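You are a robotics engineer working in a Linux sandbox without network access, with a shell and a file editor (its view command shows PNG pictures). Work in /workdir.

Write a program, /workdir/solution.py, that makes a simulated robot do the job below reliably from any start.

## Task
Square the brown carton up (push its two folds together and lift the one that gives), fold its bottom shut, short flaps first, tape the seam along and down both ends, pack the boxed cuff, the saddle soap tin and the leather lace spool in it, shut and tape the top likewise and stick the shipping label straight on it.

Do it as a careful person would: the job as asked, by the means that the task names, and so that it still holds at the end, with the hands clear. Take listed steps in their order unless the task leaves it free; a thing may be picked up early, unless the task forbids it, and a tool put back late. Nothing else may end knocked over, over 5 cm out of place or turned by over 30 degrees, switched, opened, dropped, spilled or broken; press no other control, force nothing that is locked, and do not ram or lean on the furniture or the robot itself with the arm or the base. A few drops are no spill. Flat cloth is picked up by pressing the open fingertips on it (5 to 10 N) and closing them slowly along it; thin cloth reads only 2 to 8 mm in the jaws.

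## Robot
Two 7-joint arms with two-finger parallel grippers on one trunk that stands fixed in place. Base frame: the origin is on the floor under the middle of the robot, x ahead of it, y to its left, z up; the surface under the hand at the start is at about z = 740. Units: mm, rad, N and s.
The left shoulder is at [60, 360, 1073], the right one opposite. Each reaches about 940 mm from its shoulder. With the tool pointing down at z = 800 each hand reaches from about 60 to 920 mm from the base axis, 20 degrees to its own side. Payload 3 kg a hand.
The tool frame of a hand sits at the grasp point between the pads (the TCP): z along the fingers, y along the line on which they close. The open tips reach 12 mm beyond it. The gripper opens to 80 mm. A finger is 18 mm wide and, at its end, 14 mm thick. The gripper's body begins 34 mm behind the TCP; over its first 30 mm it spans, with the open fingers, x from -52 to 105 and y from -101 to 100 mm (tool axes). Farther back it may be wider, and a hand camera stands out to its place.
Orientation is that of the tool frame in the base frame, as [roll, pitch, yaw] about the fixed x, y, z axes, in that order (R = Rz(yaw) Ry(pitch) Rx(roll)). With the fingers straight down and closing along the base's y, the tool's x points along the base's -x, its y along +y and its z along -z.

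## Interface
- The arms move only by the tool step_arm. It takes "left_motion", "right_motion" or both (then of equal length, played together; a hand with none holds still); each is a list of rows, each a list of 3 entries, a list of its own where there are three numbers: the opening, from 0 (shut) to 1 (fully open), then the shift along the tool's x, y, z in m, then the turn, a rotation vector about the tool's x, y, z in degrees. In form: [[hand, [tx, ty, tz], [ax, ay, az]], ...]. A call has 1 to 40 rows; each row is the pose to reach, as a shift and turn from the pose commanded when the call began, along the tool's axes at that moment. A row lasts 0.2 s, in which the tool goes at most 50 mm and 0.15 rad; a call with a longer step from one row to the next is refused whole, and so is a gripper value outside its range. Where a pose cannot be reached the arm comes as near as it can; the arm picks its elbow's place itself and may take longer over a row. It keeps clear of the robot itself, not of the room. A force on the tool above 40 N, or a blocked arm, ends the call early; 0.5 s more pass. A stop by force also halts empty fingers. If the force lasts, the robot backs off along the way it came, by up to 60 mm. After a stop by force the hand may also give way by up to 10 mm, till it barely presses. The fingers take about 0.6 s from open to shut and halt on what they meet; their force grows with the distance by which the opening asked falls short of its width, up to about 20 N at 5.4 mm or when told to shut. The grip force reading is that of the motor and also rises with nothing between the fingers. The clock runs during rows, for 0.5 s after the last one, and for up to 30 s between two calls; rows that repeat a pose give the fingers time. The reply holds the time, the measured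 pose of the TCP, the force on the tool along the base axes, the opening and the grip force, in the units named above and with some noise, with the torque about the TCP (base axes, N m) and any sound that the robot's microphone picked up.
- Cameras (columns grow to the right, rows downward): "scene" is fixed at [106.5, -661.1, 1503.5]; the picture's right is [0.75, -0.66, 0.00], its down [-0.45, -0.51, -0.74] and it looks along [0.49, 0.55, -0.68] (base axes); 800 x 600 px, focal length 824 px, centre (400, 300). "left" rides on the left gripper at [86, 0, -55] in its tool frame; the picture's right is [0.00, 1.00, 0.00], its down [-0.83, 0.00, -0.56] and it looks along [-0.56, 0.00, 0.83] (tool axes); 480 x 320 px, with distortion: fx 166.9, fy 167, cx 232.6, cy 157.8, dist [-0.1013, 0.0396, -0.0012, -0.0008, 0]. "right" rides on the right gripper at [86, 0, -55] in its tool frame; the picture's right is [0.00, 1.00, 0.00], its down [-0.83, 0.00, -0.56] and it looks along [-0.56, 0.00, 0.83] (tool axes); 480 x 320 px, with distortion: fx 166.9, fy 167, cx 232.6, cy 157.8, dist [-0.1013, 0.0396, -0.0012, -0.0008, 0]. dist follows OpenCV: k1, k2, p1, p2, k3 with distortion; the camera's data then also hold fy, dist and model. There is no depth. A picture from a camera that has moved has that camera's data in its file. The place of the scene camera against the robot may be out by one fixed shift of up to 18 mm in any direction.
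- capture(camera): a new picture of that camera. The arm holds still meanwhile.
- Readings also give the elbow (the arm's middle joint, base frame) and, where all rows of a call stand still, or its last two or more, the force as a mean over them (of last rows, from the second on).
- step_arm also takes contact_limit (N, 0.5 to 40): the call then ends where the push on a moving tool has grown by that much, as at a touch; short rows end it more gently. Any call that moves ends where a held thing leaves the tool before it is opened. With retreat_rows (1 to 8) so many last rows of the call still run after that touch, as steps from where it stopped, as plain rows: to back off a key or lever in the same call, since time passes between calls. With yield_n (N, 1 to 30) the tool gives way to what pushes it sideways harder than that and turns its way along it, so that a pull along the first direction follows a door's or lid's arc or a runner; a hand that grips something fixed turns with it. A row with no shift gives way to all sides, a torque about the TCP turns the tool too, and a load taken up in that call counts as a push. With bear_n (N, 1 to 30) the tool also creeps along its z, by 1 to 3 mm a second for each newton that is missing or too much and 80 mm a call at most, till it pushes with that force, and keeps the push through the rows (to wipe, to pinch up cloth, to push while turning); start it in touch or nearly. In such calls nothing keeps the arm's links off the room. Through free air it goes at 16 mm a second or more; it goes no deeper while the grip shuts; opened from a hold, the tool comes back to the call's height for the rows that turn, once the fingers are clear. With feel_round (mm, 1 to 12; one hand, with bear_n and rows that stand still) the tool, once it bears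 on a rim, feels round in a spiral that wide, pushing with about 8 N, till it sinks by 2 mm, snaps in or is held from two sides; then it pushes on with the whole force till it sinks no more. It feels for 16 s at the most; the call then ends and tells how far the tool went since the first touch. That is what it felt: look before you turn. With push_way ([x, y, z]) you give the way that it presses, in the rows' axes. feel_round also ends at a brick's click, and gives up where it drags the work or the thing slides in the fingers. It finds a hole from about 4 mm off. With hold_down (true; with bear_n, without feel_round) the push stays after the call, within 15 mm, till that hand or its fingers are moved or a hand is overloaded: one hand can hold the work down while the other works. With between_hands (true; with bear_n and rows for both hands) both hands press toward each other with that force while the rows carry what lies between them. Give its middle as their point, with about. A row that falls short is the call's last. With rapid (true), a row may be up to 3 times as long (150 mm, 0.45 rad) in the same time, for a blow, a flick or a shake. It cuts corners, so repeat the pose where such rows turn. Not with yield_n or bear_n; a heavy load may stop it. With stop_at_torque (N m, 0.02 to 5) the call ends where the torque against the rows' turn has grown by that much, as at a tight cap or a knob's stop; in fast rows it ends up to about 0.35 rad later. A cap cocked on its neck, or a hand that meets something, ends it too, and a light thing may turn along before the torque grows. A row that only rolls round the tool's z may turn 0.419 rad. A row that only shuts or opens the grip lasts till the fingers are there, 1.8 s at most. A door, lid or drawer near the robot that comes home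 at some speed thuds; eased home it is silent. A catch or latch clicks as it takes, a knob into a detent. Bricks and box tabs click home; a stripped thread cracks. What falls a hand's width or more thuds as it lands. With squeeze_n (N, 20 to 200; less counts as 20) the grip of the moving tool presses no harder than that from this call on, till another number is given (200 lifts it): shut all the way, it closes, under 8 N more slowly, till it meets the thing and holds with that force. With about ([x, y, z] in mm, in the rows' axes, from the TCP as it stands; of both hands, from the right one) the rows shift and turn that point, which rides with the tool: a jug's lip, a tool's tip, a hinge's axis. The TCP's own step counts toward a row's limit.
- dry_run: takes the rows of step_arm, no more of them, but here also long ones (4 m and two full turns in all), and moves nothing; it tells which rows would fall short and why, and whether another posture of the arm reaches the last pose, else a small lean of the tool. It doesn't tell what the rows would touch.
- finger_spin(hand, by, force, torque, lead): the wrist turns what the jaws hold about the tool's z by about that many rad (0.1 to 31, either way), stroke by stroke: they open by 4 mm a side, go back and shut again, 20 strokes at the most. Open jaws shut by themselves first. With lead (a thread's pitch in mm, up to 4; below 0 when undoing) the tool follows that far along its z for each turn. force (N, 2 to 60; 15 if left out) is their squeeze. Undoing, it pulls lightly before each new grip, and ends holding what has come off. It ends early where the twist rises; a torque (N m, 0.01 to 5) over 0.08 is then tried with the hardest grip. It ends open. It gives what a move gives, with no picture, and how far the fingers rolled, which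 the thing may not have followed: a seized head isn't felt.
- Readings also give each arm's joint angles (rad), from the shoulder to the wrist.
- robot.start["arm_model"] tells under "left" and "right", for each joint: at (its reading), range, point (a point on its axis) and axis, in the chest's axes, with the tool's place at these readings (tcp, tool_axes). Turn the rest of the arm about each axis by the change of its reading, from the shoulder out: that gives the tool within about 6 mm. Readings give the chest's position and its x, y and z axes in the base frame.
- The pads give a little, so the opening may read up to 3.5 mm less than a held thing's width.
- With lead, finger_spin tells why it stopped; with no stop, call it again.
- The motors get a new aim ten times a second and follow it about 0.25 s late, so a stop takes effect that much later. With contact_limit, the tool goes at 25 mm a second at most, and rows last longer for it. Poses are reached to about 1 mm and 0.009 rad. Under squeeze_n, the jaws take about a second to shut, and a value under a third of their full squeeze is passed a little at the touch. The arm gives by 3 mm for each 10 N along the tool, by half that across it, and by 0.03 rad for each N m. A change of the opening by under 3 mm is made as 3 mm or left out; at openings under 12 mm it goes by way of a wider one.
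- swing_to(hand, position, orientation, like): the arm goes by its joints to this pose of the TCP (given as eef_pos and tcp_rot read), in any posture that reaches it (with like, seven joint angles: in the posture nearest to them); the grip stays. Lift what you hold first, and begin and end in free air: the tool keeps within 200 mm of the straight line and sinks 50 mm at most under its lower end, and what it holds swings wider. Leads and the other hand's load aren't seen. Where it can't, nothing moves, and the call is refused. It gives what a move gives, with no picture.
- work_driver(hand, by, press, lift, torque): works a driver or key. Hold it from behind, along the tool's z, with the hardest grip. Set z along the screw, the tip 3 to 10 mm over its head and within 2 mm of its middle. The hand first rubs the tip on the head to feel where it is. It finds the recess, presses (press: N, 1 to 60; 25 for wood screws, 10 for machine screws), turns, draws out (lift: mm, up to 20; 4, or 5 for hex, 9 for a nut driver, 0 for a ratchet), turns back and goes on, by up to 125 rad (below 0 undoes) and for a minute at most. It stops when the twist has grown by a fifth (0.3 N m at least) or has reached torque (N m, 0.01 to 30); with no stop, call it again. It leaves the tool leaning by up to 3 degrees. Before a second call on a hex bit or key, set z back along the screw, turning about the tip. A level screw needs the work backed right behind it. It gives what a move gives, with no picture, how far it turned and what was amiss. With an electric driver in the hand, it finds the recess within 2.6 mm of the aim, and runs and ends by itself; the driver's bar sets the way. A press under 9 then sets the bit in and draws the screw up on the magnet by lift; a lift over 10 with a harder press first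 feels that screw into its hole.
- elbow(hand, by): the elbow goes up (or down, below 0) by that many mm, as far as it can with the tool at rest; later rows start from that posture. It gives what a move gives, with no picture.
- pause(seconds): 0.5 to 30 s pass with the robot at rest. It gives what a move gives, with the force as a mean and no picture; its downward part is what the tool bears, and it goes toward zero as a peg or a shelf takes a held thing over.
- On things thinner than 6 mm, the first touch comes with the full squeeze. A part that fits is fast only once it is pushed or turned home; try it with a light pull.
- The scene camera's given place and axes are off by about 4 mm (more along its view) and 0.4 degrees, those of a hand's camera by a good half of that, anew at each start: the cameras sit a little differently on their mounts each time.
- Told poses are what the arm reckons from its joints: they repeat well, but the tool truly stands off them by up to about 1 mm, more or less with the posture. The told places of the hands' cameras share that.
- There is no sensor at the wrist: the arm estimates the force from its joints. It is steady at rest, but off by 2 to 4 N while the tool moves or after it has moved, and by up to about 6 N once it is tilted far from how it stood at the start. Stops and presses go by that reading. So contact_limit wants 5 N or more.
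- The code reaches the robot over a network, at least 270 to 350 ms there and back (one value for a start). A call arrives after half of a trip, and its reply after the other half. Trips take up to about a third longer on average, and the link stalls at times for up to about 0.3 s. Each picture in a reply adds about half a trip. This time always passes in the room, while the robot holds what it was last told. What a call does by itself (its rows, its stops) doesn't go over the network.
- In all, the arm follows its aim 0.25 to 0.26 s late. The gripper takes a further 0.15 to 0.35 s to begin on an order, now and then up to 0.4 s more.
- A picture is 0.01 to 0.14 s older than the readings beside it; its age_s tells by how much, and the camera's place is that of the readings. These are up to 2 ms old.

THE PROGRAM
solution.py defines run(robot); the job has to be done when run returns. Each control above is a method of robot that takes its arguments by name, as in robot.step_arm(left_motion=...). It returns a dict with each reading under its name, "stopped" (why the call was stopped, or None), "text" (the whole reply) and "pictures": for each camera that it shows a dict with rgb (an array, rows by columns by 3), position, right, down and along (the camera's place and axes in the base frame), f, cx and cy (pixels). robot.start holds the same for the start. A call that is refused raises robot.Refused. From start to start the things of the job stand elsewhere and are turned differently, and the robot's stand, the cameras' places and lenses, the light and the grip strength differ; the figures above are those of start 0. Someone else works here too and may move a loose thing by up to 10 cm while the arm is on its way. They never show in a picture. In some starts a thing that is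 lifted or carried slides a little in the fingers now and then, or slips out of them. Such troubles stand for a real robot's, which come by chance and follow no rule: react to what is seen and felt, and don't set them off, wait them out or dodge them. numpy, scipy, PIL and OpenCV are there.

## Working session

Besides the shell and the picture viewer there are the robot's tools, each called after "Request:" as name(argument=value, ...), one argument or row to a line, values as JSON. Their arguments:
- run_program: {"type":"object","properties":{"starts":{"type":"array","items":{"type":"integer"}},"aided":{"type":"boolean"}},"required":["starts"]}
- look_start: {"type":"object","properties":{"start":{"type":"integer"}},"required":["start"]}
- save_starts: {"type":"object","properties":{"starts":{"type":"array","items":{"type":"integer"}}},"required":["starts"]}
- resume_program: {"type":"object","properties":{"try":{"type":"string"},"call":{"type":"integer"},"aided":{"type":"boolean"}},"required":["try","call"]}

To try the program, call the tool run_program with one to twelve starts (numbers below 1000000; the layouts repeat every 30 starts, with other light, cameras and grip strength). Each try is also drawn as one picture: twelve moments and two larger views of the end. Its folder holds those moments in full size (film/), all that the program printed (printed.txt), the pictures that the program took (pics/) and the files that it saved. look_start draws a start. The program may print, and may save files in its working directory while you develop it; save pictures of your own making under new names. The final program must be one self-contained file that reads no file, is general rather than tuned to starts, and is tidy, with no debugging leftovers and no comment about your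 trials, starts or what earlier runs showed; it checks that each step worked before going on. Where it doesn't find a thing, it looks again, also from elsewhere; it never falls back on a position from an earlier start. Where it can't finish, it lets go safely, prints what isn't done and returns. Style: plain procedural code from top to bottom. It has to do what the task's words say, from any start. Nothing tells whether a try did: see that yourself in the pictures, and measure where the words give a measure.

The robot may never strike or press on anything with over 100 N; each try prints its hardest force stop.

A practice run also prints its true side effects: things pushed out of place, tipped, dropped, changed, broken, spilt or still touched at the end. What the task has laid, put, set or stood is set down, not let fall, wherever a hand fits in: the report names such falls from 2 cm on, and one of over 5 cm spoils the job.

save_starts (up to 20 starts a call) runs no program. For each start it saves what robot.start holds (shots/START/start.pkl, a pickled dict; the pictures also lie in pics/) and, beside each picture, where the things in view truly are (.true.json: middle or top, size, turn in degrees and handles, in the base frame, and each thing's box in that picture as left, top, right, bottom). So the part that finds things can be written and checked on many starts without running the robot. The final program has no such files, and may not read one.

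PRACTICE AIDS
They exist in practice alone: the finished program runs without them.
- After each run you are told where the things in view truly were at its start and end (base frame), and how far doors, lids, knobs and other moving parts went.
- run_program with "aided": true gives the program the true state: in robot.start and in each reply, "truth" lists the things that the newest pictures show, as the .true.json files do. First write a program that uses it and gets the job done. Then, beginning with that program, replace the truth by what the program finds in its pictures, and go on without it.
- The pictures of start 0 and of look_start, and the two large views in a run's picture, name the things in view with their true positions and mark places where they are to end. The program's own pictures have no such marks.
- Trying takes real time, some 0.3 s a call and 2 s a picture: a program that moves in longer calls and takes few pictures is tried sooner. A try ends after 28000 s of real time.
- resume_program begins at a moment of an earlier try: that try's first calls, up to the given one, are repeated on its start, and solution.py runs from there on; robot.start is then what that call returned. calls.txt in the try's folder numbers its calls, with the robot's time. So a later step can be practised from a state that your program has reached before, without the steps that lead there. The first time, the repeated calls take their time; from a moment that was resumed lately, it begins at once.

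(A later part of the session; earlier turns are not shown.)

```bash
cd /workdir && cat src/1_base.py
```

```text
"""Square, fold, tape, pack, shut and label a carton with two arms. Lengths in mm, angles in degrees."""
import collections
import contextlib
import itertools

import cv2
import numpy as np
from scipy.optimize import least_squares, minimize
from scipy.spatial.transform import Rotation
from scipy.stats import theilslopes

X, Y, Z = np.eye(3)
HANDS = ("left", "right")
SIDE = {"left": Y, "right": -Y}
BASE = {hand: 60 * X + 360 * SIDE[hand] for hand in HANDS}
TABLE = 740.0
FREE = TABLE + 340          # height at which a hand passes over everything on the table

# The carton: half length and half width between the middles of its walls, and so on.
HALF_LONG, HALF_WIDE, WALL, FLAP, CARD = 106.7, 76.7, 101.0, 76.0, 3.5
FLAT_LONG, FLAT_WIDE, FLAT_TOP = 360.0, 254.0, TABLE + 11
MID_ON_FLAPS = TABLE + 126  # height of the walls' middle while it stands on open flaps
MID_ON_BOTTOM = TABLE + 53  # the same while it stands on its shut bottom

robot = None
now = {}                    # the newest readings
aim = {}                    # for each hand the place, orientation and opening last commanded
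heard = []                  # the sounds picked up so far


class Unfinished(Exception):
    """A step did not work and the job cannot go on."""


# ---------------------------------------------------------------- geometry

def vec(*numbers):
    return np.array(numbers, float)


def unit(v):
    return np.asarray(v, float) / np.linalg.norm(v)


def sin(degrees):
    return np.sin(np.radians(degrees))


def cos(degrees):
    return np.cos(np.radians(degrees))


def rot(axis, degrees):
    return Rotation.from_rotvec(unit(axis) * np.radians(degrees)).as_matrix()


def heading(degrees):
    return vec(cos(degrees), sin(degrees), 0)


def yaw_of(direction):
    return np.degrees(np.arctan2(direction[1], direction[0]))


def wrap(degrees, period=360):
    return (degrees + period / 2) % period - period / 2


def level(point, height):
    return vec(point[0], point[1], height)


def apart(a, b):
    """Distance as seen from above."""
    return np.hypot(a[0] - b[0], a[1] - b[1])


def tool(fingers, camera):
    """Orientation with the fingers pointing one way and the camera standing out toward another."""
    z = unit(fingers)
    x = unit(camera - z * (camera @ z))
    return np.column_stack([x, np.cross(z, x), z])


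DOWN = tool(-Z, -X)


# ---------------------------------------------------------------- arm postures

def forward(hand, q):
    """Tool pose at these joint angles, with a point and the direction of each joint's axis."""
    model = now["arm_model"][hand]
    R, shift, points, axes = np.eye(3), np.array(now["chest position"], float), [], []
    for angle, rest, point, axis in zip(q, model["at"], np.array(model["point"]), np.array(model["axis"])):
        points.append(R @ point + shift)
        axes.append(R @ axis)
        step = cv2.Rodrigues(axis * (angle - rest))[0]
        shift, R = shift + R @ (point - step @ point), R @ step
    return R @ model["tcp"] + shift, R @ np.array(model["tool_axes"]).T, np.array(points), np.array(axes)


def solve_arm(hand, p, R, seed):
    """Joint angles near the seed that reach a pose with the elbow up and off the limits, and their cost."""
    low, high = np.array(now["arm_model"][hand]["range"]).T

    def cramp(q):
        return np.maximum(q - high + 0.4, 0) - np.maximum(low + 0.4 - q, 0)

    def residual(q):
        p0, R0 = forward(hand, q)[:2]
        return np.r_[(p0 - p) / 15, 20 * cv2.Rodrigues(R0 @ R.T)[0].ravel(), 2 * cramp(q), 0.6 * q[2]]

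    def slope(q):
        p0, _, points, axes = forward(hand, q)
        return np.vstack([np.cross(axes, p0 - points).T / 15, 20 * axes.T,
                          np.diag(2.0 * (cramp(q) != 0)), 0.6 * np.eye(7)[2]])

    fit = least_squares(residual, np.clip(seed, low + 0.01, high - 0.01), slope, (low, high), max_nfev=40, ftol=1e-3)
    return fit.x, fit.cost


def posture(hand, poses):
    """The joint angles for the first of these poses from which the arm follows all of them most easily."""
    best = (np.inf, None)
    for q5, q7 in itertools.product((0, -1.7, 1.7), (-2.6, -0.8, 1.0)):
        first, worst = solve_arm(hand, *poses[0], vec(0, 0.2, 0, 2.1, q5, 0.8, q7))
        q = first
        for p, R in poses[1:]:
            if worst < best[0]:
                before = q
                q, cost = solve_arm(hand, p, R, q)
                worst = max(worst, cost + max(0, np.abs(q - before).max() - 1.8))
        worst += 0.01 * abs(first[4]) + 0.6 * max(0, abs(first[4]) - 1.9)
        if worst < best[0]:
            best = (worst, first)
    return best


# ---------------------------------------------------------------- moving

def place(hand):
    return np.array(now[hand + "_eef_pos"], float)


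def facing(hand):
    return Rotation.from_euler("xyz", now[hand + "_tcp_rot"]).as_matrix()


def force(hand):
    return np.array(now[hand + "_wrist_force"], float)


def gap(hand):
    return now[hand + "_finger_gap"]


def take_in(reply):
    now.update(reply)
    heard.extend(line for line in reply["text"].splitlines() if "heard" in line)
    return reply


def stay(hand):
    """Take the pose where the hand stands as the one commanded."""
    aim[hand] = (place(hand), facing(hand), aim[hand][2])


def begin(the_robot):
    global robot
    robot = the_robot
    now.update(robot.start)
    for hand in HANDS:
        aim[hand] = (place(hand), facing(hand), min(1.0, gap(hand) / 80))


def rows_through(ways, step, turn):
    """Cut each hand's waypoints (place, orientation, opening; None keeps one) into rows that run together."""
    last = {hand: aim[hand] for hand in ways}
    rows = {hand: [] for hand in ways}
    for i in range(max(map(len, ways.values()))):
        goal, spin, count = {}, {}, 1
        for hand, points in ways.items():
            point = points[min(i, len(points) - 1)]
            point = point if isinstance(point, tuple) else (point,)
            goal[hand] = tuple(old if new is None else new for new, old in itertools.zip_longest(point, last[hand]))
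            spin[hand] = Rotation.from_matrix(last[hand][1].T @ goal[hand][1]).as_rotvec()
            need = max(np.linalg.norm(goal[hand][0] - last[hand][0]) / step, np.linalg.norm(spin[hand]) / turn)
            count = max(count, int(np.ceil(need - 1e-6)))
        for hand in ways:
            (p0, R0, _), (p1, _, opening) = last[hand], goal[hand]
            for share in np.arange(1, count + 1) / count:
                rows[hand].append((p0 + share * (p1 - p0), R0 @ cv2.Rodrigues(share * spin[hand])[0], opening))
        last = goal
    return rows


def move(ways, step=40, turn=0.13, rest=0, **options):
    """Move one or both hands through waypoints. Tells whether they got there without being stopped."""
    rows = rows_through(ways, step, turn)
    rows = {hand: rows[hand] + rows[hand][-1:] * rest for hand in rows}
    for first in range(0, len(rows[next(iter(rows))]), 40):
        motions = {}
        for hand in rows:
            p0, R0, _ = aim[hand]
            motions[hand + "_motion"] = [
                [float(opening), (R0.T @ (p - p0) / 1000).tolist(),
                 Rotation.from_matrix(R0.T @ R).as_rotvec(degrees=True).tolist()]
                for p, R, opening in rows[hand][first:first + 40]]
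        reply = take_in(robot.step_arm(**motions, **options))
        for hand in rows:
            aim[hand] = rows[hand][first:first + 40][-1]
        fell_short = "out of reach" in reply["text"] and any(
            np.linalg.norm(place(hand) - aim[hand][0]) > 12 for hand in rows)
        if reply["stopped"] or fell_short:
            for hand in rows:
                stay(hand)
            return False
    return True


def go(hand, *points, **options):
    return move({hand: points}, **options)


def together(pairs, **options):
    """Move both hands through waypoints given as (left, right) pairs."""
    return move(dict(zip(HANDS, zip(*pairs))), **options)


def grip(hand, opening):
    go(hand, (None, None, opening), rest=6)


def touch(hand, goal, push=6):
    """Move slowly toward the goal. Tells whether the hand met something on the way."""
    return not go(hand, goal, step=2.5, contact_limit=push)


def wait(seconds):
    take_in(robot.pause(seconds=seconds))


def need(condition, complaint):
    if not condition:
        raise Unfinished(complaint)


def rise(hand, height=FREE):
    stay(hand)
    if place(hand)[2] < height - 5:
        go(hand, level(place(hand), height))


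def swing(hand, p, R, then=()):
    """Go through free air to a pose, in a posture that also suits the poses that follow."""
    q = posture(hand, [(p, R), *then])[1]
    try:
        take_in(robot.swing_to(hand=hand, position=p.tolist(), like=q.tolist(),
                               orientation=Rotation.from_matrix(R).as_euler("xyz").tolist()))
    except robot.Refused:
        pass
    stay(hand)
    if np.linalg.norm(place(hand) - p) > 3 or np.trace(facing(hand).T @ R) < 2.999:
        need(go(hand, (p, R)), f"the {hand} hand could not get to {p.round()}")


def hover(hand, poses, opening=None, height=FREE):
    """Bring the hand over the first of these poses, ready to go through them."""
    rise(hand, height)
    p, R = poses[0][:2]
    swing(hand, level(p, max(height, p[2])), R, [pose[:2] for pose in poses])
    if opening is not None and opening != aim[hand][2]:
        go(hand, (None, None, opening), rest=2)


def hover_both(ways, opening, height=FREE):
    """Hover with both hands, each over the first of its poses. The hand that is more in the other's way goes first."""
    for i in sorted((0, 1), key=lambda i: apart(place(HANDS[i]), ways[1 - i][0][0])):
        hover(HANDS[i], ways[i], opening, height)


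def park(hand, aside=380):
    rise(hand)
    swing(hand, vec(400, 0, FREE + 20) + aside * SIDE[hand], DOWN)
```

```bash
cd /workdir && cat src/2_sight.py
```

```text
# ---------------------------------------------------------------- shapes

CUFF, TIN, SPOOL = "boxed cuff", "saddle soap tin", "leather lace spool"
GOODS = {CUFF: (85, 55, 36), TIN: (54, 54, 27), SPOOL: (50, 50, 36)}
SPREAD = 38                 # how far the long top flaps stay leaning out while the carton is packed
LABEL_LONG, LABEL_WIDE, LABEL_TOP, TAB = 114.0, 76.0, TABLE + 75, 38.0

# A shape is a colour, the height of its main outline and convex solids: along it, to its left, and height.
Shape = collections.namedtuple("Shape", "colour height solids")
Sighting = collections.namedtuple("Sighting", "centre along match pose")


def block(xs, ys, zs):
    return np.array(list(itertools.product(xs, ys, zs)), float)


def slab(length, width, low, high):
    return block((-length / 2, length / 2), (-width / 2, width / 2), (low, high))


def disc(radius, centre):
    return np.array([centre + radius * heading(angle) for angle in range(0, 360, 15)])


def open_carton(mid, short, long):
    """The carton with its short and long upper flaps folded in by these angles."""
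    solids = []
    for out, half, width, hinge, angle in ((X, HALF_LONG, HALF_WIDE, 47, short), (Y, HALF_WIDE, HALF_LONG, 51, long)):
        for side in (out, -out):
            edge = np.array([half * side + way * (width - CARD) * np.cross(Z, side) for way in (-1, 1)])
            top = edge + (mid + hinge) * Z
            solids += [np.vstack([edge + TABLE * Z, top]),
                       np.vstack([top, top + FLAP * (Z * cos(angle) - side * sin(angle))])]
    if mid == MID_ON_BOTTOM:
        solids.append(slab(2 * HALF_LONG, 2 * HALF_WIDE, TABLE, TABLE))
    return Shape("card", mid + 51 + FLAP * min(cos(short), cos(long)), solids)


FLAT = Shape("card", FLAT_TOP, [slab(FLAT_LONG, FLAT_WIDE, FLAT_TOP - 3, FLAT_TOP)])
LYING = Shape("card", TABLE + 157, [slab(217, FLAT_WIDE, TABLE, TABLE + 157)])
STANDING, BOTTOM_UP = open_carton(MID_ON_FLAPS, 0, 0), open_carton(MID_ON_FLAPS, 90, 90)
UPRIGHT, SHUT = open_carton(MID_ON_BOTTOM, 0, 0), open_carton(MID_ON_BOTTOM, 90, 90)
SPREAD_OPEN = open_carton(MID_ON_BOTTOM, 0, -SPREAD)
ON_ITS_END = Shape("card", TABLE + 217, [block((-126, 53), (-78, 78), (TABLE, TABLE + 217))])
GUN = Shape("red", TABLE + 50, [disc(38, vec(75, 28, TABLE + 55)), block((-114, 15), (-11, 11), (TABLE + 15, TABLE + 43))])
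FALLEN_SPOOL = Shape("leather", TABLE + 25, [slab(29, 42, TABLE + 25, TABLE + 25)])
LABEL = Shape("white", LABEL_TOP, [slab(LABEL_LONG, LABEL_WIDE, LABEL_TOP, LABEL_TOP)])


# ---------------------------------------------------------------- seeing

CAMERA = vec(86, 0, -55)
CAMERA_TILT = 34
LOOK_PITCH = 19             # with the hand pitched by this much, what lies under the camera is clear of the fingers
SURE = 0.5                  # the least match that counts as found
camera_error = {hand: np.zeros(3) for hand in HANDS}


def ramp(value, no, yes):
    return np.clip(2 * (value - no) / (yes - no) - 1, -1, 1)


def likeness(colour, warm, green, light):
    """From -1 to 1: how well pixels match a colour. Warmth, greenness and lightness count from the table's blue."""
    tests = {"table": [(warm, 0.22, 0.08)],
             "card": [(warm, 0.2, 0.8), (green, -0.25, -0.1)],
             "magenta": [(green, -0.05, -0.35), (warm, 1.3, 1.0)],
             "red": [(green, -0.04, -0.24), (warm, 0.3, 0.8)],
             "leather": [(warm, 0.5, 1.0), (light, 0.1, -0.3)],
             "pale": [(warm, 0.08, 0.28), (warm, 0.92, 0.72), (light, -0.4, 0.2), (green, -0.2, -0.1)],
             "white": [(warm, 0.08, 0.22), (warm, 0.85, 0.6), (light, -0.3, 0.6)]}
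    return np.min([ramp(*test) for test in tests[colour]], axis=0)


def with_colours(picture):
    red, green, blue = np.log(cv2.GaussianBlur(np.float32(picture["rgb"]), (0, 0), 0.5) + 6).transpose(2, 0, 1)
    colours = np.dstack([red - blue, green - (red + blue) / 2, (red + green + blue) / 3])
    lit = colours[colours[..., 2] > 3.5]
    bluest = lit[lit[:, 0] < np.percentile(lit[:, 0], 6) + 0.06]
    return {**picture, "colours": colours - np.median(bluest, axis=0)}


def snap(hand):
    picture = with_colours(take_in(robot.capture(camera=hand))["pictures"][hand])
    return {**picture, "position": picture["position"] + facing(hand) @ camera_error[hand], "gap": gap(hand)}


def top_view(picture, origin, reach, scale):
    """The colours as they lie on the level plane round the origin (columns along x, rows along y), and where they are seen."""
    steps = np.arange(-round(reach * scale), round(reach * scale) + 1) / scale
    rays = origin + steps[None, :, None] * X + steps[:, None, None] * Y - picture["position"]
    depth = np.maximum(rays @ picture["along"], 1)
    x, y = rays @ picture["right"] / depth, rays @ picture["down"] / depth
    k1, k2, p1, p2, k3 = picture["dist"]
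    r2 = np.minimum(x * x + y * y, 4)
    stretch = 1 + r2 * (k1 + r2 * (k2 + r2 * k3))
    column = picture["cx"] + picture["f"] * (x * stretch + 2 * p1 * x * y + p2 * (r2 + 2 * x * x))
    row = picture["cy"] + picture["fy"] * (y * stretch + 2 * p2 * x * y + p1 * (r2 + 2 * y * y))
    past_the_hand = (y < 0.22) | (y < 0.7) & (np.abs(x) < picture["gap"] / 200 - 0.05)
    seen = past_the_hand & (r2 < 4) & (row > 1) & (column > 1) & (column < picture["rgb"].shape[1] - 2)
    view = cv2.remap(picture["colours"], np.float32(column), np.float32(row), cv2.INTER_LINEAR)
    return view.transpose(2, 0, 1), np.float32(seen)


def silhouette(picture, shape, pose, origin, reach, scale):
    """The shape at a pose, as top_view would show it. Card gives, so the pose may also stretch and shear it."""
    x, y, yaw, longer, wider, shear = pose
    axes = np.array([(1 + longer) * heading(yaw), (1 + wider) * heading(yaw + 90 + shear), Z])
    eye, half = picture["position"], round(reach * scale)
    mask = np.zeros((2 * half + 1, 2 * half + 1), np.uint8)
    for solid in shape.solids:
        rays = solid @ axes + vec(x, y, 0) - eye
        pixels = (eye + rays * (origin[2] - eye[2]) / rays[:, 2:] - origin)[:, :2] * scale + half
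        cv2.fillConvexPoly(mask, cv2.convexHull(np.int32(np.round(16 * pixels))), 1, cv2.LINE_8, 4)
    return mask


def colour_map(picture, colour, origin, reach, scale):
    """The likeness to a colour in a top view, with fine print closed over."""
    view, seen = top_view(picture, origin, reach, scale)
    return cv2.morphologyEx(np.float32(likeness(colour, *view)), cv2.MORPH_CLOSE, brush(round(3 * scale))) * seen, seen


def blur(image, seen, sigma):
    return cv2.GaussianBlur(image * seen, (0, 0), sigma) / (cv2.GaussianBlur(seen, (0, 0), sigma) + 1e-3)


def brush(radius):
    return cv2.getStructuringElement(cv2.MORPH_ELLIPSE, (2 * radius + 1, 2 * radius + 1))


def with_border(mask, width):
    """Weights that sum to one inside the mask and to minus one in a band round it."""
    band = cv2.dilate(mask, brush(width)) - mask
    return np.float32(mask / mask.sum() - band / band.sum())


def extent(shape):
    """The radius of a shape, and the reach of a top view that takes in the shape and its surroundings."""
    radius = max(np.hypot(*solid[:, :2].T).max() for solid in shape.solids)
    return radius, 1.35 * radius + 25


def match(picture, shape, pose):
    """From -1 to 1: how well the shape at this pose stands out in the picture."""
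    radius, size = extent(shape)
    origin, scale = level(pose, shape.height), min(3.0, 200 / radius)
    weights = with_border(silhouette(picture, shape, pose, origin, size, scale), round(12 * scale))
    return (weights * colour_map(picture, shape.colour, origin, size, scale)[0]).sum() / 2


def locate(picture, shape, guess, reach, yaws=(0,), allowed=None):
    """Fit a shape to the picture within reach of the guess, starting from the best of these yaws."""
    radius, size = extent(shape)
    pose, scale = guess, min(0.5, 70 / radius)
    for stray in (reach, 15):
        origin = level(pose, shape.height)
        colour, best = colour_map(picture, shape.colour, origin, size + stray, scale)[0], -np.inf
        for yaw in yaws:
            mask = silhouette(picture, shape, (*origin[:2], yaw, 0, 0, 0), origin, size, scale)
            scores = cv2.matchTemplate(colour, with_border(mask, round(12 * scale)), cv2.TM_CCORR)
            steps = (np.arange(len(scores)) - len(scores) // 2) / scale
            xs, ys = np.meshgrid(origin[0] + steps, origin[1] + steps)
            if allowed:
                scores[~allowed(xs, ys)] = -2
            if scores.max() > best:
                best, pose = scores.max(), vec(xs.flat[scores.argmax()], ys.flat[scores.argmax()], yaw, 0, 0, 0)

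    origin, scale = level(pose, shape.height), min(3.0, 200 / radius)
    colour, seen = colour_map(picture, shape.colour, origin, size, scale)
    edges = (blur(colour, seen, scale) - blur(colour, seen, 6 * scale)) * seen
    steps, stiffness = np.diag([4, 4, 200 / radius, -0.03, -0.03, 2]), 15
    if len(yaws) == 1:  # a round lid, whose rim may or may not shine
        steps, stiffness = np.vstack([steps[:2], (0, 0, 0, 0.1, 0.1, 0)]), 1
    elif shape.colour != "card":
        steps = steps[:3]
    elif len(shape.solids) == 1:
        steps = steps[:5]

    def misfit(change):
        tried = pose + change @ steps
        inside = silhouette(picture, shape, tried, origin, size, scale) > 0
        return edges[inside].sum() * (stiffness * tried[3:5] @ tried[3:5] - 1)

    for _ in range(2):
        simplex = np.vstack([np.eye(len(steps)), np.zeros(len(steps))]) - 0.25
        pose = pose + minimize(misfit, simplex[-1], method="Nelder-Mead",
                               options={"initial_simplex": simplex, "xatol": 0.02, "fatol": np.inf}).x @ steps
    return Sighting(level(pose, TABLE), heading(pose[2]), match(picture, shape, pose), pose)


def look(hand, target, distance, yaw=0):
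    """A picture of the target from this far above, taken with the hand pitched as suits the arm."""
    def pose(pitch):
        R = rot(Z, yaw) @ rot(Y, pitch) @ DOWN
        return target + distance * (Z - sin(LOOK_PITCH - pitch) * heading(yaw)) - R @ CAMERA, R

    def strain(one):
        return max(posture(hand, [(level(one[0], max(one[0][2], FREE)), one[1]), one])[0], 0.03)

    p, R = min(map(pose, LOOK_PITCH + vec(0, -9, 9, -19, -29)), key=strain)
    other = HANDS[hand == "left"]
    if apart(place(other), p) < 330:
        park(other)
    with contextlib.suppress(Unfinished):  # a picture from short of that place serves as well
        hover(hand, [(p, R)], 1)
        go(hand, p, rest=1)
    return snap(hand)


def views(hand, target, distance):
    """Pictures of the target: first from straight above, then, as long as more are wanted, from elsewhere."""
    for x, y, farther in ((0, 0, 0), (0, 0, 70), (0, 130, 40), (0, -130, 40), (90, 0, 40), (-60, 0, 40)):
        yield look(hand, target + vec(x, y, 0), distance + farther)


def find(what, hand, shape, guess, distance, reach, yaws=(0,), allowed=None):
    for picture in views(hand, level(guess, shape.height), distance):
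        sighting = locate(picture, shape, guess, reach, yaws, allowed)
        if sighting.match > SURE:
            return sighting
    raise Unfinished(f"the {what} was not found")


def about(along, degrees, step=4):
    return yaw_of(along) + np.arange(-degrees, degrees + 1, step)


def calibrate(hand, shape, centre, along, distance):
    """Learn how the camera sits on its mount: its error turns with the hand, while the thing lies still."""
    for _ in range(3):
        terms, places = [], []
        for yaw in (-80, 0, 80):
            picture = look(hand, level(centre, shape.height), distance, yaw)
            centre = locate(picture, shape, centre, 110, about(along, 20)).centre
            terms.append(np.hstack([np.eye(2), rot(Z, yaw)[:2, :2]]))
            places.append(centre[:2])
        solution, misfit = np.linalg.lstsq(np.vstack(terms), np.hstack(places), rcond=None)[:2]
        log("calibrate", hand, solution.round(1), misfit.round(1))
        if misfit[0] < 12:
            camera_error[hand] -= (rot(Y, LOOK_PITCH) @ DOWN).T @ vec(*solution[2:], 0)
            return


# ---------------------------------------------------------------- finding things

TABLE_WIDTH, BENCH_DEPTH = 1240, 400


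def bare_table(picture, origin, reach, share):
    """The x and y of points, 2 mm apart, on each stretch of bare table that has this share of the largest one's size."""
    blue = np.uint8(colour_map(picture, "table", origin, reach, 0.5)[0] > 0)
    _, patches, sizes, _ = cv2.connectedComponentsWithStats(cv2.morphologyEx(blue, cv2.MORPH_OPEN, brush(3)))
    areas = np.r_[0, sizes[1:, cv2.CC_STAT_AREA]]
    rows, columns = np.nonzero(areas[patches] > share * areas.max())
    return origin[0] - reach + 2 * columns, origin[1] - reach + 2 * rows


def find_table_edges():
    """The x of the table's front edge and the y of its left edge."""
    origin = vec(430, 330, TABLE)
    for picture in views("left", origin, 480):
        xs, ys = bare_table(picture, origin, 480, 0.5)
        if len(xs) > 20000:
            return np.percentile(xs, 2), np.percentile(ys, 99.8)
    raise Unfinished("the table was not found")


def find_leaflet(room):
    """A point on the foot of the leaflet that stands behind the bench, and the way it leans."""
    origin = vec(room["front"] + BENCH_DEPTH, room["middle"], TABLE)
    for picture in views("left", origin, 400):
        xs, ys = bare_table(picture, origin, 260, 0.1)
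        rows = np.unique(ys[np.abs(ys - origin[1]) < 140])
        if len(rows) > 80:
            ends = np.array([xs[ys == y].max() for y in rows])
            slope, x = theilslopes(ends, rows - origin[1], method="joint")[:2]
            if np.median(np.abs(ends - x - slope * (rows - origin[1]))) < 4:
                return vec(x, origin[1], TABLE), unit(vec(1, -slope, 0))
    raise Unfinished("the leaflet was not found")


def on_bench(room, taken=()):
    """A test for places on the front part of the table that are not near any of the taken (place, radius)."""
    def test(xs, ys):
        free = (xs > room["front"]) & (xs < room["front"] + BENCH_DEPTH) & (np.abs(ys - room["middle"]) < TABLE_WIDTH / 2)
        for point, radius in taken:
            free &= apart((xs, ys), point) > radius
        return free
    return test


def shape_of(name, floor=TABLE):
    """The shape of one of the goods and the yaws worth trying."""
    top = floor + GOODS[name][2]
    if name == CUFF:
        return Shape("magenta", top, [slab(*GOODS[name][:2], floor, top)]), range(0, 180, 10)
    return Shape("pale", top, [disc(23 if name == TIN else 25, top * Z)]), (0,)


def gold_rim(guess):
    """How yellow the rim of the round lid at this place is, from close by. That tells the tin from the spool."""
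    picture = look("left", level(guess, TABLE + 30), 210)
    centre = locate(picture, shape_of(SPOOL)[0], guess, 20).centre
    green = top_view(picture, level(centre, TABLE + 30), 30, 1)[0][1]
    radius = np.hypot(*np.mgrid[-30:31, -30:31])
    log("rim", centre.round(), np.percentile(green[(radius > 21) & (radius < 29)], 90).round(2))
    return np.percentile(green[(radius > 21) & (radius < 29)], 90)


def find_goods(room):
    """Look over the left half of the bench for the goods that are not packed yet."""
    guess = vec(room["front"] + 200, room["middle"] + 290, TABLE)
    taken, missing = [(room["box"][0], 100)] if room["box"] else [], list(room["goods"])
    for picture in views("left", guess + 36 * Z, 440):
        for name in missing[:]:
            shape, yaws = shape_of(name)
            sighting = locate(picture, shape, guess, 380, yaws, on_bench(room, taken))
            if sighting.match > SURE:
                room["goods"][name] = sighting[:2]
                taken.append((sighting.centre, 40))
                missing.remove(name)
        if missing == [SPOOL]:
            sighting = locate(picture, FALLEN_SPOOL, guess, 380, range(0, 180, 15), on_bench(room, taken))
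            log("fallen?", sighting.centre.round(), round(sighting.match, 2))
            if sighting.match > SURE:
                stand_spool_up(sighting.centre, room)
        if not missing:
            break
    need(not missing, f"the {' and the '.join(missing)} could not be found")
    if TIN in room["goods"] and gold_rim(room["goods"][TIN][0]) < gold_rim(room["goods"][SPOOL][0]):
        room["goods"].update({TIN: room["goods"][SPOOL], SPOOL: room["goods"][TIN]})


def still_there(name, room):
    """Check from close by that one of the goods is where it should be; if not, look for the goods anew."""
    shape, yaws = shape_of(name)
    sighting = locate(snap("left"), shape, room["goods"][name][0], 20, yaws)
    if sighting.match > SURE and apart(sighting.centre, room["goods"][name][0]) < 22:
        room["goods"][name] = sighting[:2]
        return True
    find_goods(room)
    return False


def find_flat(room):
    """The middle of the flat carton and the way to its fold that gives, which lies away from the upper slots."""
    guess = room["flat"][0]
    for picture in views("left" if guess[1] > -20 else "right", level(guess, FLAT_TOP), 440):
        centre, along, quality, _ = locate(picture, FLAT, guess, 200, range(0, 180, 3), on_bench(room))
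        light = top_view(picture, level(centre, FLAT_TOP), 140, 1)[0][2]

        def slot_darkness(way):
            points = np.int32(140.5 + block(range(-37, -22), (-115, -100, -85, -70, 70, 85, 100, 115), [0])
                              @ [way, np.cross(Z, way), Z])
            values = light[points[:, 1], points[:, 0]].reshape(15, 8)
            return np.median(values) - values.min(axis=0).mean()

        if quality > 0.65 and abs(slot_darkness(along) - slot_darkness(-along)) > 0.06:
            return centre, max(along, -along, key=slot_darkness)
    raise Unfinished("the flat carton was not found")


def find_gun(room):
    """The grasp point on the gun's handle and the way its nose points, from where the hand is if that shows it."""
    guess = room["gun"][0]
    sighting = locate(snap("right"), GUN, guess, 30, about(room["gun"][1], 20))
    if sighting.match < 0.65:
        sighting = find("tape gun", "right", GUN, guess, 360, 250, range(0, 360, 6), on_bench(room))
    return sighting[:2]


def gun_droop():
    """How far the held gun has tipped nose down in the jaws, from where the edges of its handle meet in a picture."""
    for _ in range(4):
        picture = snap("right")
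        lens = np.array([[picture["f"], 0, picture["cx"]], [0, picture["fy"], picture["cy"]], [0, 0, 1]])
        rgb = cv2.undistort(np.uint8(picture["rgb"]), lens, np.array(picture["dist"]))
        red, green, blue = np.log(cv2.GaussianBlur(np.float32(rgb), (0, 0), 0.7) + 6).transpose(2, 0, 1)
        handle = (green - (red + blue) / 2 < -0.14) | (red < 3)
        rows, middle = np.arange(10, 210), round(picture["cx"])
        widths = handle[rows, middle:].argmin(axis=1) + handle[rows, middle - 1::-1].argmin(axis=1) - 4
        usable = (widths > 20) & (widths < 150)
        if usable.sum() > 30:
            rows, widths = rows[usable] - picture["cy"], widths[usable]
            slope, width = theilslopes(widths, rows, method="joint")[:2]
            droop = np.degrees(np.arctan2(-slope * picture["fy"], width)) - CAMERA_TILT
            if -5 < droop < 22 and np.median(np.abs(widths - width - slope * rows)) < 2:
                return droop
        go("right", place("right") + 25 * Z - 15 * Y, rest=2)
    raise Unfinished("the tape gun is not in the hand as it should be")


def find_label(room, guess, distance, reach):
    """The middle of the label on the feeder and the way from its free end into the feeder."""
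    sighting = find("label", "right", LABEL, guess, distance, reach, range(-66, 67, 6), on_bench(room))
    return level(sighting.centre, LABEL_TOP), sighting.along


def find_box(room, *shapes):
    """Note where the carton stands now. Returns which of the shapes it has, and the picture from above."""
    centre, along = room["box"]
    height = max(shape.height for shape in shapes)
    for picture in views("left", level(centre, height), 310):
        sightings = [locate(picture, shape, centre, 110, about(along, 28)) for shape in shapes]
        matches = vec(*[sighting.match for sighting in sightings])
        if len(shapes) > 1:
            # From the side, a shape of the wrong height no longer fits.
            side_view = look("left", level(centre + 130 * Y, height), 290)
            log("top", matches.round(2))
            matches = (matches + [match(side_view, shape, seen.pose) for shape, seen in zip(shapes, sightings)]) / 2
        log("box", matches.argmax(), matches.round(2))
        if matches.max() > 0.6:
            room["box"] = sightings[matches.argmax()][:2]
            if apart(room["box"][0], centre) < 60:
                return shapes[matches.argmax()], picture
            centre, along = room["box"]
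    raise Unfinished("the carton was not found in the shape it should have")


def survey(room):
    """Find the table, the leaflet and all things of the job."""
    front, left = find_table_edges()
    room.update(front=front, left=left, middle=left - TABLE_WIDTH / 2)
    room["leaflet"] = find_leaflet(room)
    find_goods(room)
    room["flat"] = (vec(front + 200, room["middle"], TABLE), -Y)
    room["flat"] = find_flat(room)
    right_half = vec(front + 180, room["middle"] - 340, TABLE)
    room["gun"] = find("tape gun", "right", GUN, right_half, 420, 300, range(0, 360, 6), on_bench(room))[:2]
    room["gun home"] = room["gun"]
    room["label"] = find_label(room, right_half + 90 * X, 380, 300)
    calibrate("right", LABEL, *room["label"], 190)
```

```bash
cd /workdir && sed -n 1,450p src/3_job.py
```

```text
# ---------------------------------------------------------------- the goods

DEPTHS = {CUFF: (10, 3), TIN: (10, 3), SPOOL: (17, 3)}  # grasp heights under the top; the spool is best held by its core
HAND_OUTLINE = np.array(
    [(x, y, z) for x in (-9, 9) for y in (-54, -40, 40, 54) for z in (12, -10)]
    + [(x, y, z) for x in (-31, 31) for y in (-104, 104) for z in (-34, -110)]
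    + [(-52, 0, -43), (108, 0, -48), (108, 0, -80)]
    + [(60 * cos(a), 60 * sin(a), -200) for a in range(0, 360, 45)], float)


def outside_block(points, centre, along, half, top):
    """How far points lie outside an upright block."""
    offset = points - centre
    over = np.column_stack([np.abs(offset @ along) - half[0], np.abs(offset @ np.cross(Z, along)) - half[1],
                            points[:, 2] - top])
    return np.linalg.norm(np.maximum(over, 0), axis=1) + np.minimum(over.max(axis=1), 0)


def room_for_hand(p, R, name, room):
    """The least distance from the open hand to the things round the named one."""
    points = p + HAND_OUTLINE @ R.T
    foot, back = room["leaflet"]
    spare_cartons = vec(room["front"] + BENCH_DEPTH + 124, room["left"] - 190, TABLE)
    gaps = [((foot - points) @ back + 0.72 * (points[:, 2] - TABLE)).min() * 0.81 + 10,
            outside_block(points, spare_cartons, X, (126, 186), TABLE + 42).min(),
            room["left"] + 50 - (p - 420 * R[:, 2])[1]]  # the wrist and the wall beside the table
    for other, (centre, along) in room["goods"].items():
        if other != name:
            length, width, height = GOODS[other]
            gaps.append(outside_block(points, centre, along, (length / 2, width / 2), TABLE + height).min())
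    if room["box"]:
        gaps.append(outside_block(points, *room["box"], (HALF_LONG + 5, HALF_WIDE + 50), TABLE + 180).min())
    else:
        gaps.append(outside_block(points, *room["flat"], (FLAT_LONG / 2, FLAT_WIDE / 2), FLAT_TOP).min() + 8)
    return min(gaps)


def goods_tool(yaw, lean, roll=0):
    """Fingers down and closing across the yaw, leaning about their closing line and rolled about the other."""
    return rot(Z, yaw) @ rot(X, roll) @ rot(Y, lean) @ DOWN


def halfway_round(goal, lean):
    """The left hand's orientation halfway to the goal, on the way that unwinds the wrist."""
    wound = np.degrees(now["left_joint angles"][6]) + yaw_of(place("left") - BASE["left"])
    yaw = wound + wrap(yaw_of(facing("left")[:, 1]) - 90 - wound)
    return goods_tool((yaw + wrap(yaw_of(goal[:, 1]) - 90)) / 2, lean)


def backed_off(p, R, distance):
    return p - distance * R[:, 2], R


def choose_grasp(name, room, leans, blocked):
    """The best grasp that keeps clear of the neighbours, suits the arm and is unlike those that were blocked."""
    centre, along = room["goods"][name]
    (length, width, height), depths = GOODS[name], DEPTHS[name]
    yaws = [yaw_of(along), yaw_of(-along)] if length > width else range(-90, 91, 15)
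    options = []
    for yaw, lean, roll, depth in itertools.product(yaws, leans, (0, -15, 15), depths):
        p, R = level(centre, TABLE + height - depth), goods_tool(yaw, lean, roll)
        score = min(room_for_hand(p, R, name, room), 14) + depth / 3
        score -= abs(yaw) / 45 + 5 * (abs(yaw) > 135) + (abs(lean - leans[0]) + abs(roll)) / 8
        score -= 20 * sum(apart(p, other) < 10 and abs(R[:, 1] @ closing) > cos(40) for other, closing in blocked)
        if (p + HAND_OUTLINE @ R.T)[:, 2].min() > TABLE + 1:
            options.append((score, p, R, lean))
    for _, p, R, lean in sorted(options, key=lambda option: -option[0]):
        if posture("left", [backed_off(p, R, 110), (p + 42 * Z, R), (p, R)])[0] < 0.3:
            return p, R, lean
    raise Unfinished(f"the {name} is out of reach")


def holds(name):
    return -11 < gap("left") - GOODS[name][1] < 4


def pick_up(name, room, leans):
    """Take one of the goods in the left hand and lift it a little. Returns the grasp."""
    blocked = []
    for _ in range(8):
        expected = room["goods"][name]
        p, R, lean = choose_grasp(name, room, leans, blocked)
        if np.linalg.norm(p - place("left")) > 160 or np.trace(facing("left").T @ R) < 2.5:
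            hover("left", [backed_off(p, R, 110), (p, R)], 1, TABLE + 230)
        go("left", (*backed_off(p, R, 110), 1), rest=1)
        if not still_there(name, room):
            continue
        centre, along = room["goods"][name]
        turn = wrap(yaw_of(along) - yaw_of(expected[1]), 180)
        if apart(centre, p) > 8 or abs(turn) > 8:
            continue
        p, R = level(centre, p[2]), rot(Z, turn) @ R
        if go("left", backed_off(p, R, 55)) and go("left", p, step=12, contact_limit=10):
            grip("left", 0)
            go("left", p + 42 * Z, step=15, rest=1)
            if holds(name):
                return p, R, lean
            if gap("left") > 10:
                touch("left", p)
            grip("left", 1)
        else:
            blocked.append((p, R[:, 1]))
        go("left", backed_off(p, R, 110))
    raise Unfinished(f"the {name} could not be picked up")


def put_down(p, R):
    """Lower what the left hand holds till it stands, let go and back off."""
    go("left", (p + 12 * Z, R))
    touch("left", p - 3 * Z)
    grip("left", 1)
    go("left", backed_off(p, R, 110), rest=1)


def stand_spool_up(guess, room):
    """Take the spool that lies on its side, tip it most of the way over and let it settle on a flange."""
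    sighting = locate(look("left", level(guess, TABLE + 25), 210), FALLEN_SPOOL, guess, 40, range(0, 180, 10))
    if sighting.match < SURE:
        return
    p = level(sighting.centre, TABLE + 25)

    def trouble(pose):
        return posture("left", [backed_off(*pose, 110), pose])[0] - min(room_for_hand(*pose, SPOOL, room), 10) / 10

    taking = min(((p, goods_tool(yaw_of(way * sighting.along), -12)) for way in (1, -1)), key=trouble)
    yaw = yaw_of(-taking[1][:, 0])
    tipped = min(((p + 6 * Z, goods_tool(yaw + turn, 50)) for turn in (0, -30, 30, -60, 60, -90, 90)), key=trouble)
    hover("left", [backed_off(*taking, 110), taking, tipped], 1, TABLE + 230)
    go("left", backed_off(*taking, 110), backed_off(*taking, 55))
    if go("left", p, step=12, contact_limit=10):
        grip("left", 0)
        go("left", p + 20 * Z, (p + 20 * Z, tipped[1]), step=15, turn=0.1)
        touch("left", p + 2 * Z)
        grip("left", 1)
    p, R = backed_off(place("left"), facing("left"), 50)
    go("left", p, p + 100 * Z)


def set_aside(name, spot, room):
    """Carry one of the goods, low over the table, to a spot."""
    for _ in range(4):
        from_p, _, lean = pick_up(name, room, (20, 34, 0, -20))
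        p, R = level(spot, from_p[2]), goods_tool(0, lean)
        go("left", ((from_p + p) / 2 + 42 * Z, halfway_round(R, lean)), (p + 42 * Z, R), step=25, turn=0.1)
        if not holds(name):
            find_goods(room)
            continue
        put_down(p, R)
        room["goods"][name] = (level(spot, TABLE), X)
        if still_there(name, room):
            return
    raise Unfinished(f"the {name} could not be set aside")


def clear_the_bench(room):
    """Stand the goods in a row along the table's left edge, out of the way of the hands."""
    near_to_far = sorted(GOODS, key=lambda name: room["goods"][name][0][0])
    for name in sorted(GOODS, key=lambda name: -room["goods"][name][0][1]):
        set_aside(name, vec(room["front"] + 85 + 120 * near_to_far.index(name), room["left"] - 62, 0), room)


# ---------------------------------------------------------------- squaring the carton

def pressing_poses(centre, yaw):
    """Both hands with their shut tips on the flat carton, on a line through its middle."""
    poses = []
    for hand in HANDS:
        out = rot(Z, yaw) @ SIDE[hand]
        poses.append((level(centre + 98 * out, FLAT_TOP + 14), tool(-Z * cos(12) - out * sin(12), out), 0))
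    return poses


def before_leaflet(room, y, distance):
    """The place at this y that lies that far in front of the leaflet's foot, or as near to it as suits the arms."""
    foot, back = room["leaflet"]
    return vec(np.clip(foot[0] - (y - foot[1]) * back[1] / back[0] - distance, 430, 490), y, TABLE)


def slide_flat(room):
    """Slide and turn the flat carton under both hands till it lies clear of everything, its folds left and right."""
    gun, nose = room["gun"]
    goal = before_leaflet(room, max(room["middle"] + 80, (gun + 195 * nose)[1] + 310, room["label"][0][1] + 390), 200)
    for _ in range(8):
        centre, along = room["flat"] = find_flat(room)
        turn = wrap(-90 - yaw_of(along))
        if apart(centre, goal) < 15 and abs(turn) < 3:
            return
        stroke = np.clip(turn, -60, 60)
        end = goal - np.interp(abs(turn), (15, 55), (0, 50)) * X
        start = pressing_poses(centre, -stroke / 2)
        hover_both(list(zip(start, pressing_poses(end, stroke / 2))), 0, TABLE + 230)
        together([[(p + 12 * Z, R) for p, R, _ in start]])
        sunk = []
        for hand, (p, _, _) in zip(HANDS, start):
            touch(hand, p - 10 * Z)
            sunk.append((place(hand)[2] - 2.5 - p[2]) * Z)
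        way = []
        for share in np.linspace(0, 1, 9):
            middle = centre + (end - centre) * vec(min(1, 2.5 * share), share, 0)
            way.append([(p + low, R) for (p, R, _), low in zip(pressing_poses(middle, stroke * (share - 0.5)), sunk)])
        log("sunk", sunk[0][2].round(1), sunk[1][2].round(1), gap("left"), gap("right"))
        if min(low[2] for low in sunk) > -9:
            together(way, step=12)
            room["flat"] = (end, rot(Z, stroke) @ along)
        move({hand: [place(hand) + 100 * Z] for hand in HANDS})
    raise Unfinished("the flat carton could not be laid straight")


def open_flat(room):
    """Stop the left fold with one hand, push the right fold toward it and carry it up and over."""
    centre, along = room["flat"]
    centre = level(centre, TABLE)
    stop, upright = centre - 205 * along + 13.5 * Z, tool(-Z, -along)
    hook = (centre + 173 * along + 30 * Z, tool(-0.16 * along - Z, np.cross(along, Z)))
    hover_both([[(stop, upright)], [hook]], 0.5, TABLE + 230)
    move({"left": [(stop + 60 * Z, None, 0.6), stop + 12 * Z], "right": [hook[0] + 60 * Z, hook[0]]})
    if not (go("left", stop, stop + 16 * along, step=5) and touch("right", hook[0] - 20 * Z, 5)):
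        return
    go("right", place("right") + Z)
    if not touch("right", place("right") - 30 * along, 10):
        return
    stop, hinge = stop + 16 * along, place("right") - 150 * along

    def arc(angle):
        squeeze = np.interp(angle, (20, 24, 76, 82), (4, 2, 2, 6))
        return hinge + (150 - squeeze) * (along * cos(angle) + Z * sin(angle))

    def giving_way(angle):
        lean = np.interp(angle, (36, 66), (0, 22))
        return stop - 10 * sin(lean) * along + 7 * sin(lean) * Z, tool(along * sin(lean) - Z * cos(lean), -along)

    if not together([(giving_way(a), arc(a)) for a in [*range(0, 21, 2), *range(22, 83, 3)]], step=9, rest=2):
        return
    trace("open")
    go("left", place("left") - 20 * along + 40 * Z, place("left") - 60 * along + 70 * X + 150 * Z,
       (place("left") - 100 * along + 80 * X + 260 * Z, upright))
    go("right", *map(arc, [*range(86, 135, 4), 136]))
    wait(12)
    go("right", *[arc(a) + (2 if a > 92 else 11) * Z for a in range(130, 79, -5)])
    go("right", place("right") + 40 * Z + 40 * along)


def square_up(room):
    """Open the flat carton into a tube that lies on the table."""
    slide_flat(room)
    calibrate("left", FLAT, *room["flat"], 440)
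    for _ in range(4):
        slide_flat(room)
        open_flat(room)
        for hand in HANDS:
            rise(hand)
        centre, along = room["flat"]
        room["box"] = (centre - 50 * along, along)
        if find_box(room, LYING, FLAT)[0] is LYING:
            return
        room["flat"], room["box"] = room["box"], None
    raise Unfinished("the carton would not open")


# ---------------------------------------------------------------- turning the carton

def squeeze_poses(point, across, back, half, tilt=14):
    """Both hands, nearly level, with their tips on opposite walls and their cameras toward `back`."""
    poses = []
    for hand in HANDS:
        inward = -across * np.sign(across @ SIDE[hand])
        poses.append((point - inward * (half + 12 * cos(tilt) + 9 * sin(tilt)),
                      tool(inward * cos(tilt) - back * sin(tilt), back)))
    return poses


def quarter_turn(start, end, axis, half, corners, offset, first_roll):
    """Squeeze the carton between the hands, lift it and turn it by a right angle about a level axis.

    start and end are the middle of its walls; corners and offset (where it is held) count from there.
    If the hold is lost on the way, the hands stop and leave it.
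    """
    back = rot(axis, first_roll) @ Z
    askew = wrap(90 - yaw_of(axis), 180)

    def held(angle, lift, clear=-3.5):
        Q = rot(Z, askew * angle / 90) @ rot(axis, angle)
        middle = start + (end - start) * angle / 90
        middle[2] = TABLE + lift - min(Q[2] @ corner for corner in corners)
        return squeeze_poses(middle + Q @ offset, Q @ axis, Q @ back, half + clear)

    def squeeze():
        return np.linalg.norm(place("left") - place("right")) - np.linalg.norm(aim["left"][0] - aim["right"][0])

    hover_both(list(zip(held(0, 110, 60), held(0, 0), held(90, 0))), 0.8)
    together([held(0, 110, 60), held(0, 10, 30), held(0, 0, 10)])
    together([held(0, 0)], step=4, rest=2)
    firm = max(squeeze() - 3.3, 3)
    for angle in range(0, 91, 15):
        if not together([held(max(0, angle - 7), 14), held(angle, 14)], step=12, turn=0.09, rest=1) or squeeze() < firm:
            trace(f"lost at {angle}")
            together([held(angle, 14, 35)], step=10)
            break
    else:
        together([held(90, -2)], step=4, rest=2)
        together([held(90, 0, 35)], step=10)
    move({hand: [place(hand) + 130 * Z + 25 * SIDE[hand]] for hand in HANDS})


def block_corners(*spans):
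    return [sum(parts) for parts in itertools.product(*spans)]


def stand_bottom_up(room):
    """Stand the lying tube on its far flaps."""
    for _ in range(5):
        if find_box(room, LYING, STANDING)[0] is STANDING:
            return
        centre, along = room["box"]
        ahead = np.cross(Z, along)
        corners = block_corners((-126 * ahead, 126 * ahead), (-79 * Z, 79 * Z))
        quarter_turn(centre, room["spot"], -along, HALF_LONG + CARD / 2, corners, 25 * Z, -38)
        room["box"] = (room["spot"], along)
    raise Unfinished("the carton could not be stood on end")


def turn_upright(room):
    """Turn the carton from its open flaps over its far end onto its taped bottom."""
    for before, after in ((BOTTOM_UP, ON_ITS_END), (ON_ITS_END, UPRIGHT)):
        for _ in range(5):
            if find_box(room, before, after)[0] is after:
                break
            centre, along = room["box"]
            axis, half = np.cross(Z, along), HALF_WIDE + CARD / 2
            if before is BOTTOM_UP:
                corners = block_corners((-109 * along, 109 * along), (-126 * Z, 53 * Z))
                quarter_turn(centre, room["spot"] + 30 * X, axis, half, corners, 0 * Z, -50)
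            else:
                corners = block_corners((-126 * along, 53 * along), (-109 * Z, 109 * Z))
                quarter_turn(centre, room["spot"], axis, half, corners, 35 * Z - 15 * along, -76)
        else:
            raise Unfinished("the carton could not be turned upright")


def swivel(room, mid, short, spread, goal_along):
    """Pinch the far or the left long flap, which leans out by `spread`, and turn the carton on its spot."""
    for _ in range(4):
        centre, along = room["box"]
        out, goal_out = (np.cross(Z, v) * np.sign(np.cross(Z, v) @ (X + Y)) for v in (along, goal_along))
        turn = wrap(yaw_of(goal_out) - yaw_of(out))
        if abs(turn) < 6 and apart(centre, room["spot"]) < 20:
            room["box"] = (centre, along * np.sign(along @ goal_along))
            return
        up = Z * cos(spread) + out * sin(spread)
        reach, R = HALF_WIDE * out + WALL / 2 * Z + 50 * up, tool(-up, np.cross(Z, out))
        lift = 12 * (mid == MID_ON_FLAPS)
        way = [(level(centre + (room["spot"] - centre) * share, mid) + rot(Z, turn * share) @ reach,
                rot(Z, turn * share) @ R) for share in np.linspace(0, 1, 7)]
        hover("left", [backed_off(*way[0], 55), *way[::3]], 0.6)
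        go("left", backed_off(*way[0], 55))
        if go("left", way[0][0], step=12, contact_limit=8):
            grip("left", 0)
            if 1 < gap("left") < 7:
                go("left", *[(p + lift * Z, R) for p, R in way], way[-1], step=20, turn=0.1)
                room["box"] = (room["spot"], rot(Z, turn) @ along)
            grip("left", 0.6)
        go("left", backed_off(place("left"), facing("left"), 70))
        find_box(room, open_carton(mid, short, -spread))
    raise Unfinished("the carton could not be turned on the spot")


# ---------------------------------------------------------------- folding the flaps

def finger_on(point, R, normal, side):
    """Where the open hand stands when the tip of its finger on that side touches a plane at the point."""
    sign = np.sign(R[:, 1] @ side)
    corners = np.array([(x, sign * y, 12) for x in (-9, 9) for y in (40, 54)]) @ R.T
    middle = corners.mean(axis=0)
    return point - middle + normal * ((middle - corners) @ normal).max()


def folding_poses(hinges, across, half, angle, radius, tilt, splay=0, clear=2):
    """Both hands, each with its inner finger on one of two facing flaps that are folded by this angle."""
    poses = []
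    for hand in HANDS:
        out = across * np.sign(across @ SIDE[hand])
        toward = np.cross(Z, out) * -np.sign(np.cross(Z, out)[0])
        lean = out * cos(splay) - toward * sin(splay)
        R = tool(-lean * sin(tilt) - Z * cos(tilt), toward * cos(splay) + out * sin(splay))
        normal = out * cos(angle) + Z * sin(angle)
        point = hinges + half * out + radius * (Z * cos(angle) - out * sin(angle)) + clear * normal
        poses.append((finger_on(point, R, normal, -out), R, 1))
    return poses


def reach_behind_flaps(poses):
    hover_both([[pose] for pose in poses], 1)
    together([[(p + 50 * Z,) for p, _, _ in poses], poses])


def fold_short_flaps(centre, along, mid):
    """Fold both short flaps in together, and so far past flat that they stay about flat."""
    def at(angle, clear=2):
        radius = np.interp(angle, (0, 20, 45, 70, 90, 135), (66, 58, 48, 40, 36, 38))
        return folding_poses(level(centre, mid + 47), along, HALF_LONG, angle, radius,
                             np.interp(angle, (90, 130), (18, 8)), 15, clear)

    reach_behind_flaps(at(0, 20))
    together([at(angle) for angle in [*range(0, 157, 10), 157]], step=15)
    wait(25)
    together([at(angle) for angle in (140, 120, 100, 80)], step=15)
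    move({hand: [place(hand) + 130 * Z] for hand in HANDS})


def fold_long_flaps(centre, along, mid, spread):
    """Crease both long flaps down together. Let go, they stand about half open."""
    def at(angle, clear=2):
        radius = np.interp(angle, (0, 20, 45, 70), (66, 58, 46, 34))
        clear += np.interp(angle, (-45, -25), (4, 0))
        return folding_poses(level(centre, mid + 51), np.cross(Z, along), HALF_WIDE, angle, radius, 25, 0, clear)

    first = at(-spread, 2)
    reach_behind_flaps([(p + 22 * SIDE[hand], R, 1) for hand, (p, R, _) in zip(HANDS, first)])
    together([first] + [at(angle) for angle in range(-30, 91, 10) if angle > -spread], step=15)
    wait(8)
    together([at(angle) for angle in (70, 50, 30)], step=15)
    move({hand: [place(hand) + 80 * Z + 30 * SIDE[hand]] for hand in HANDS})


def spread_long_flaps(centre, along):
    """Bend both long flaps outward together, so that a hand fits in between them."""
    def at(angle):
        poses = []
        for hand in HANDS:
            out = np.cross(Z, along) * np.sign(np.cross(Z, along) @ SIDE[hand])
            R = tool(-Z * cos(22) - out * sin(22), out)
            tip = level(centre, MID_ON_BOTTOM + 51) + HALF_WIDE * out + 58 * (Z * cos(angle) + out * sin(angle))
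            poses.append((tip - R @ vec(11, 0, 13), R, 0.8))
        return poses

    hover_both([[(p + 90 * SIDE[hand], R), (p, R)] for hand, (p, R, _) in zip(HANDS, at(-16))], 0.8)
    together([[(p + 60 * Z,) for p, _, _ in at(-16)], at(-16)])
    together([at(angle) for angle in range(0, 71, 10)], step=12)
    wait(8)
    together([at(angle) for angle in (55, 40, 25)], step=15)
    move({hand: [place(hand) + 70 * Z, place(hand) + 110 * Z + 70 * SIDE[hand]] for hand in HANDS})


# ---------------------------------------------------------------- taping

STRETCHES = {"far end", "far edge", "first half", "second half", "last stretch", "near edge", "near end"}


def gun_grasp(gun):
    """The grasp on the lying gun's handle, close behind the roll."""
```

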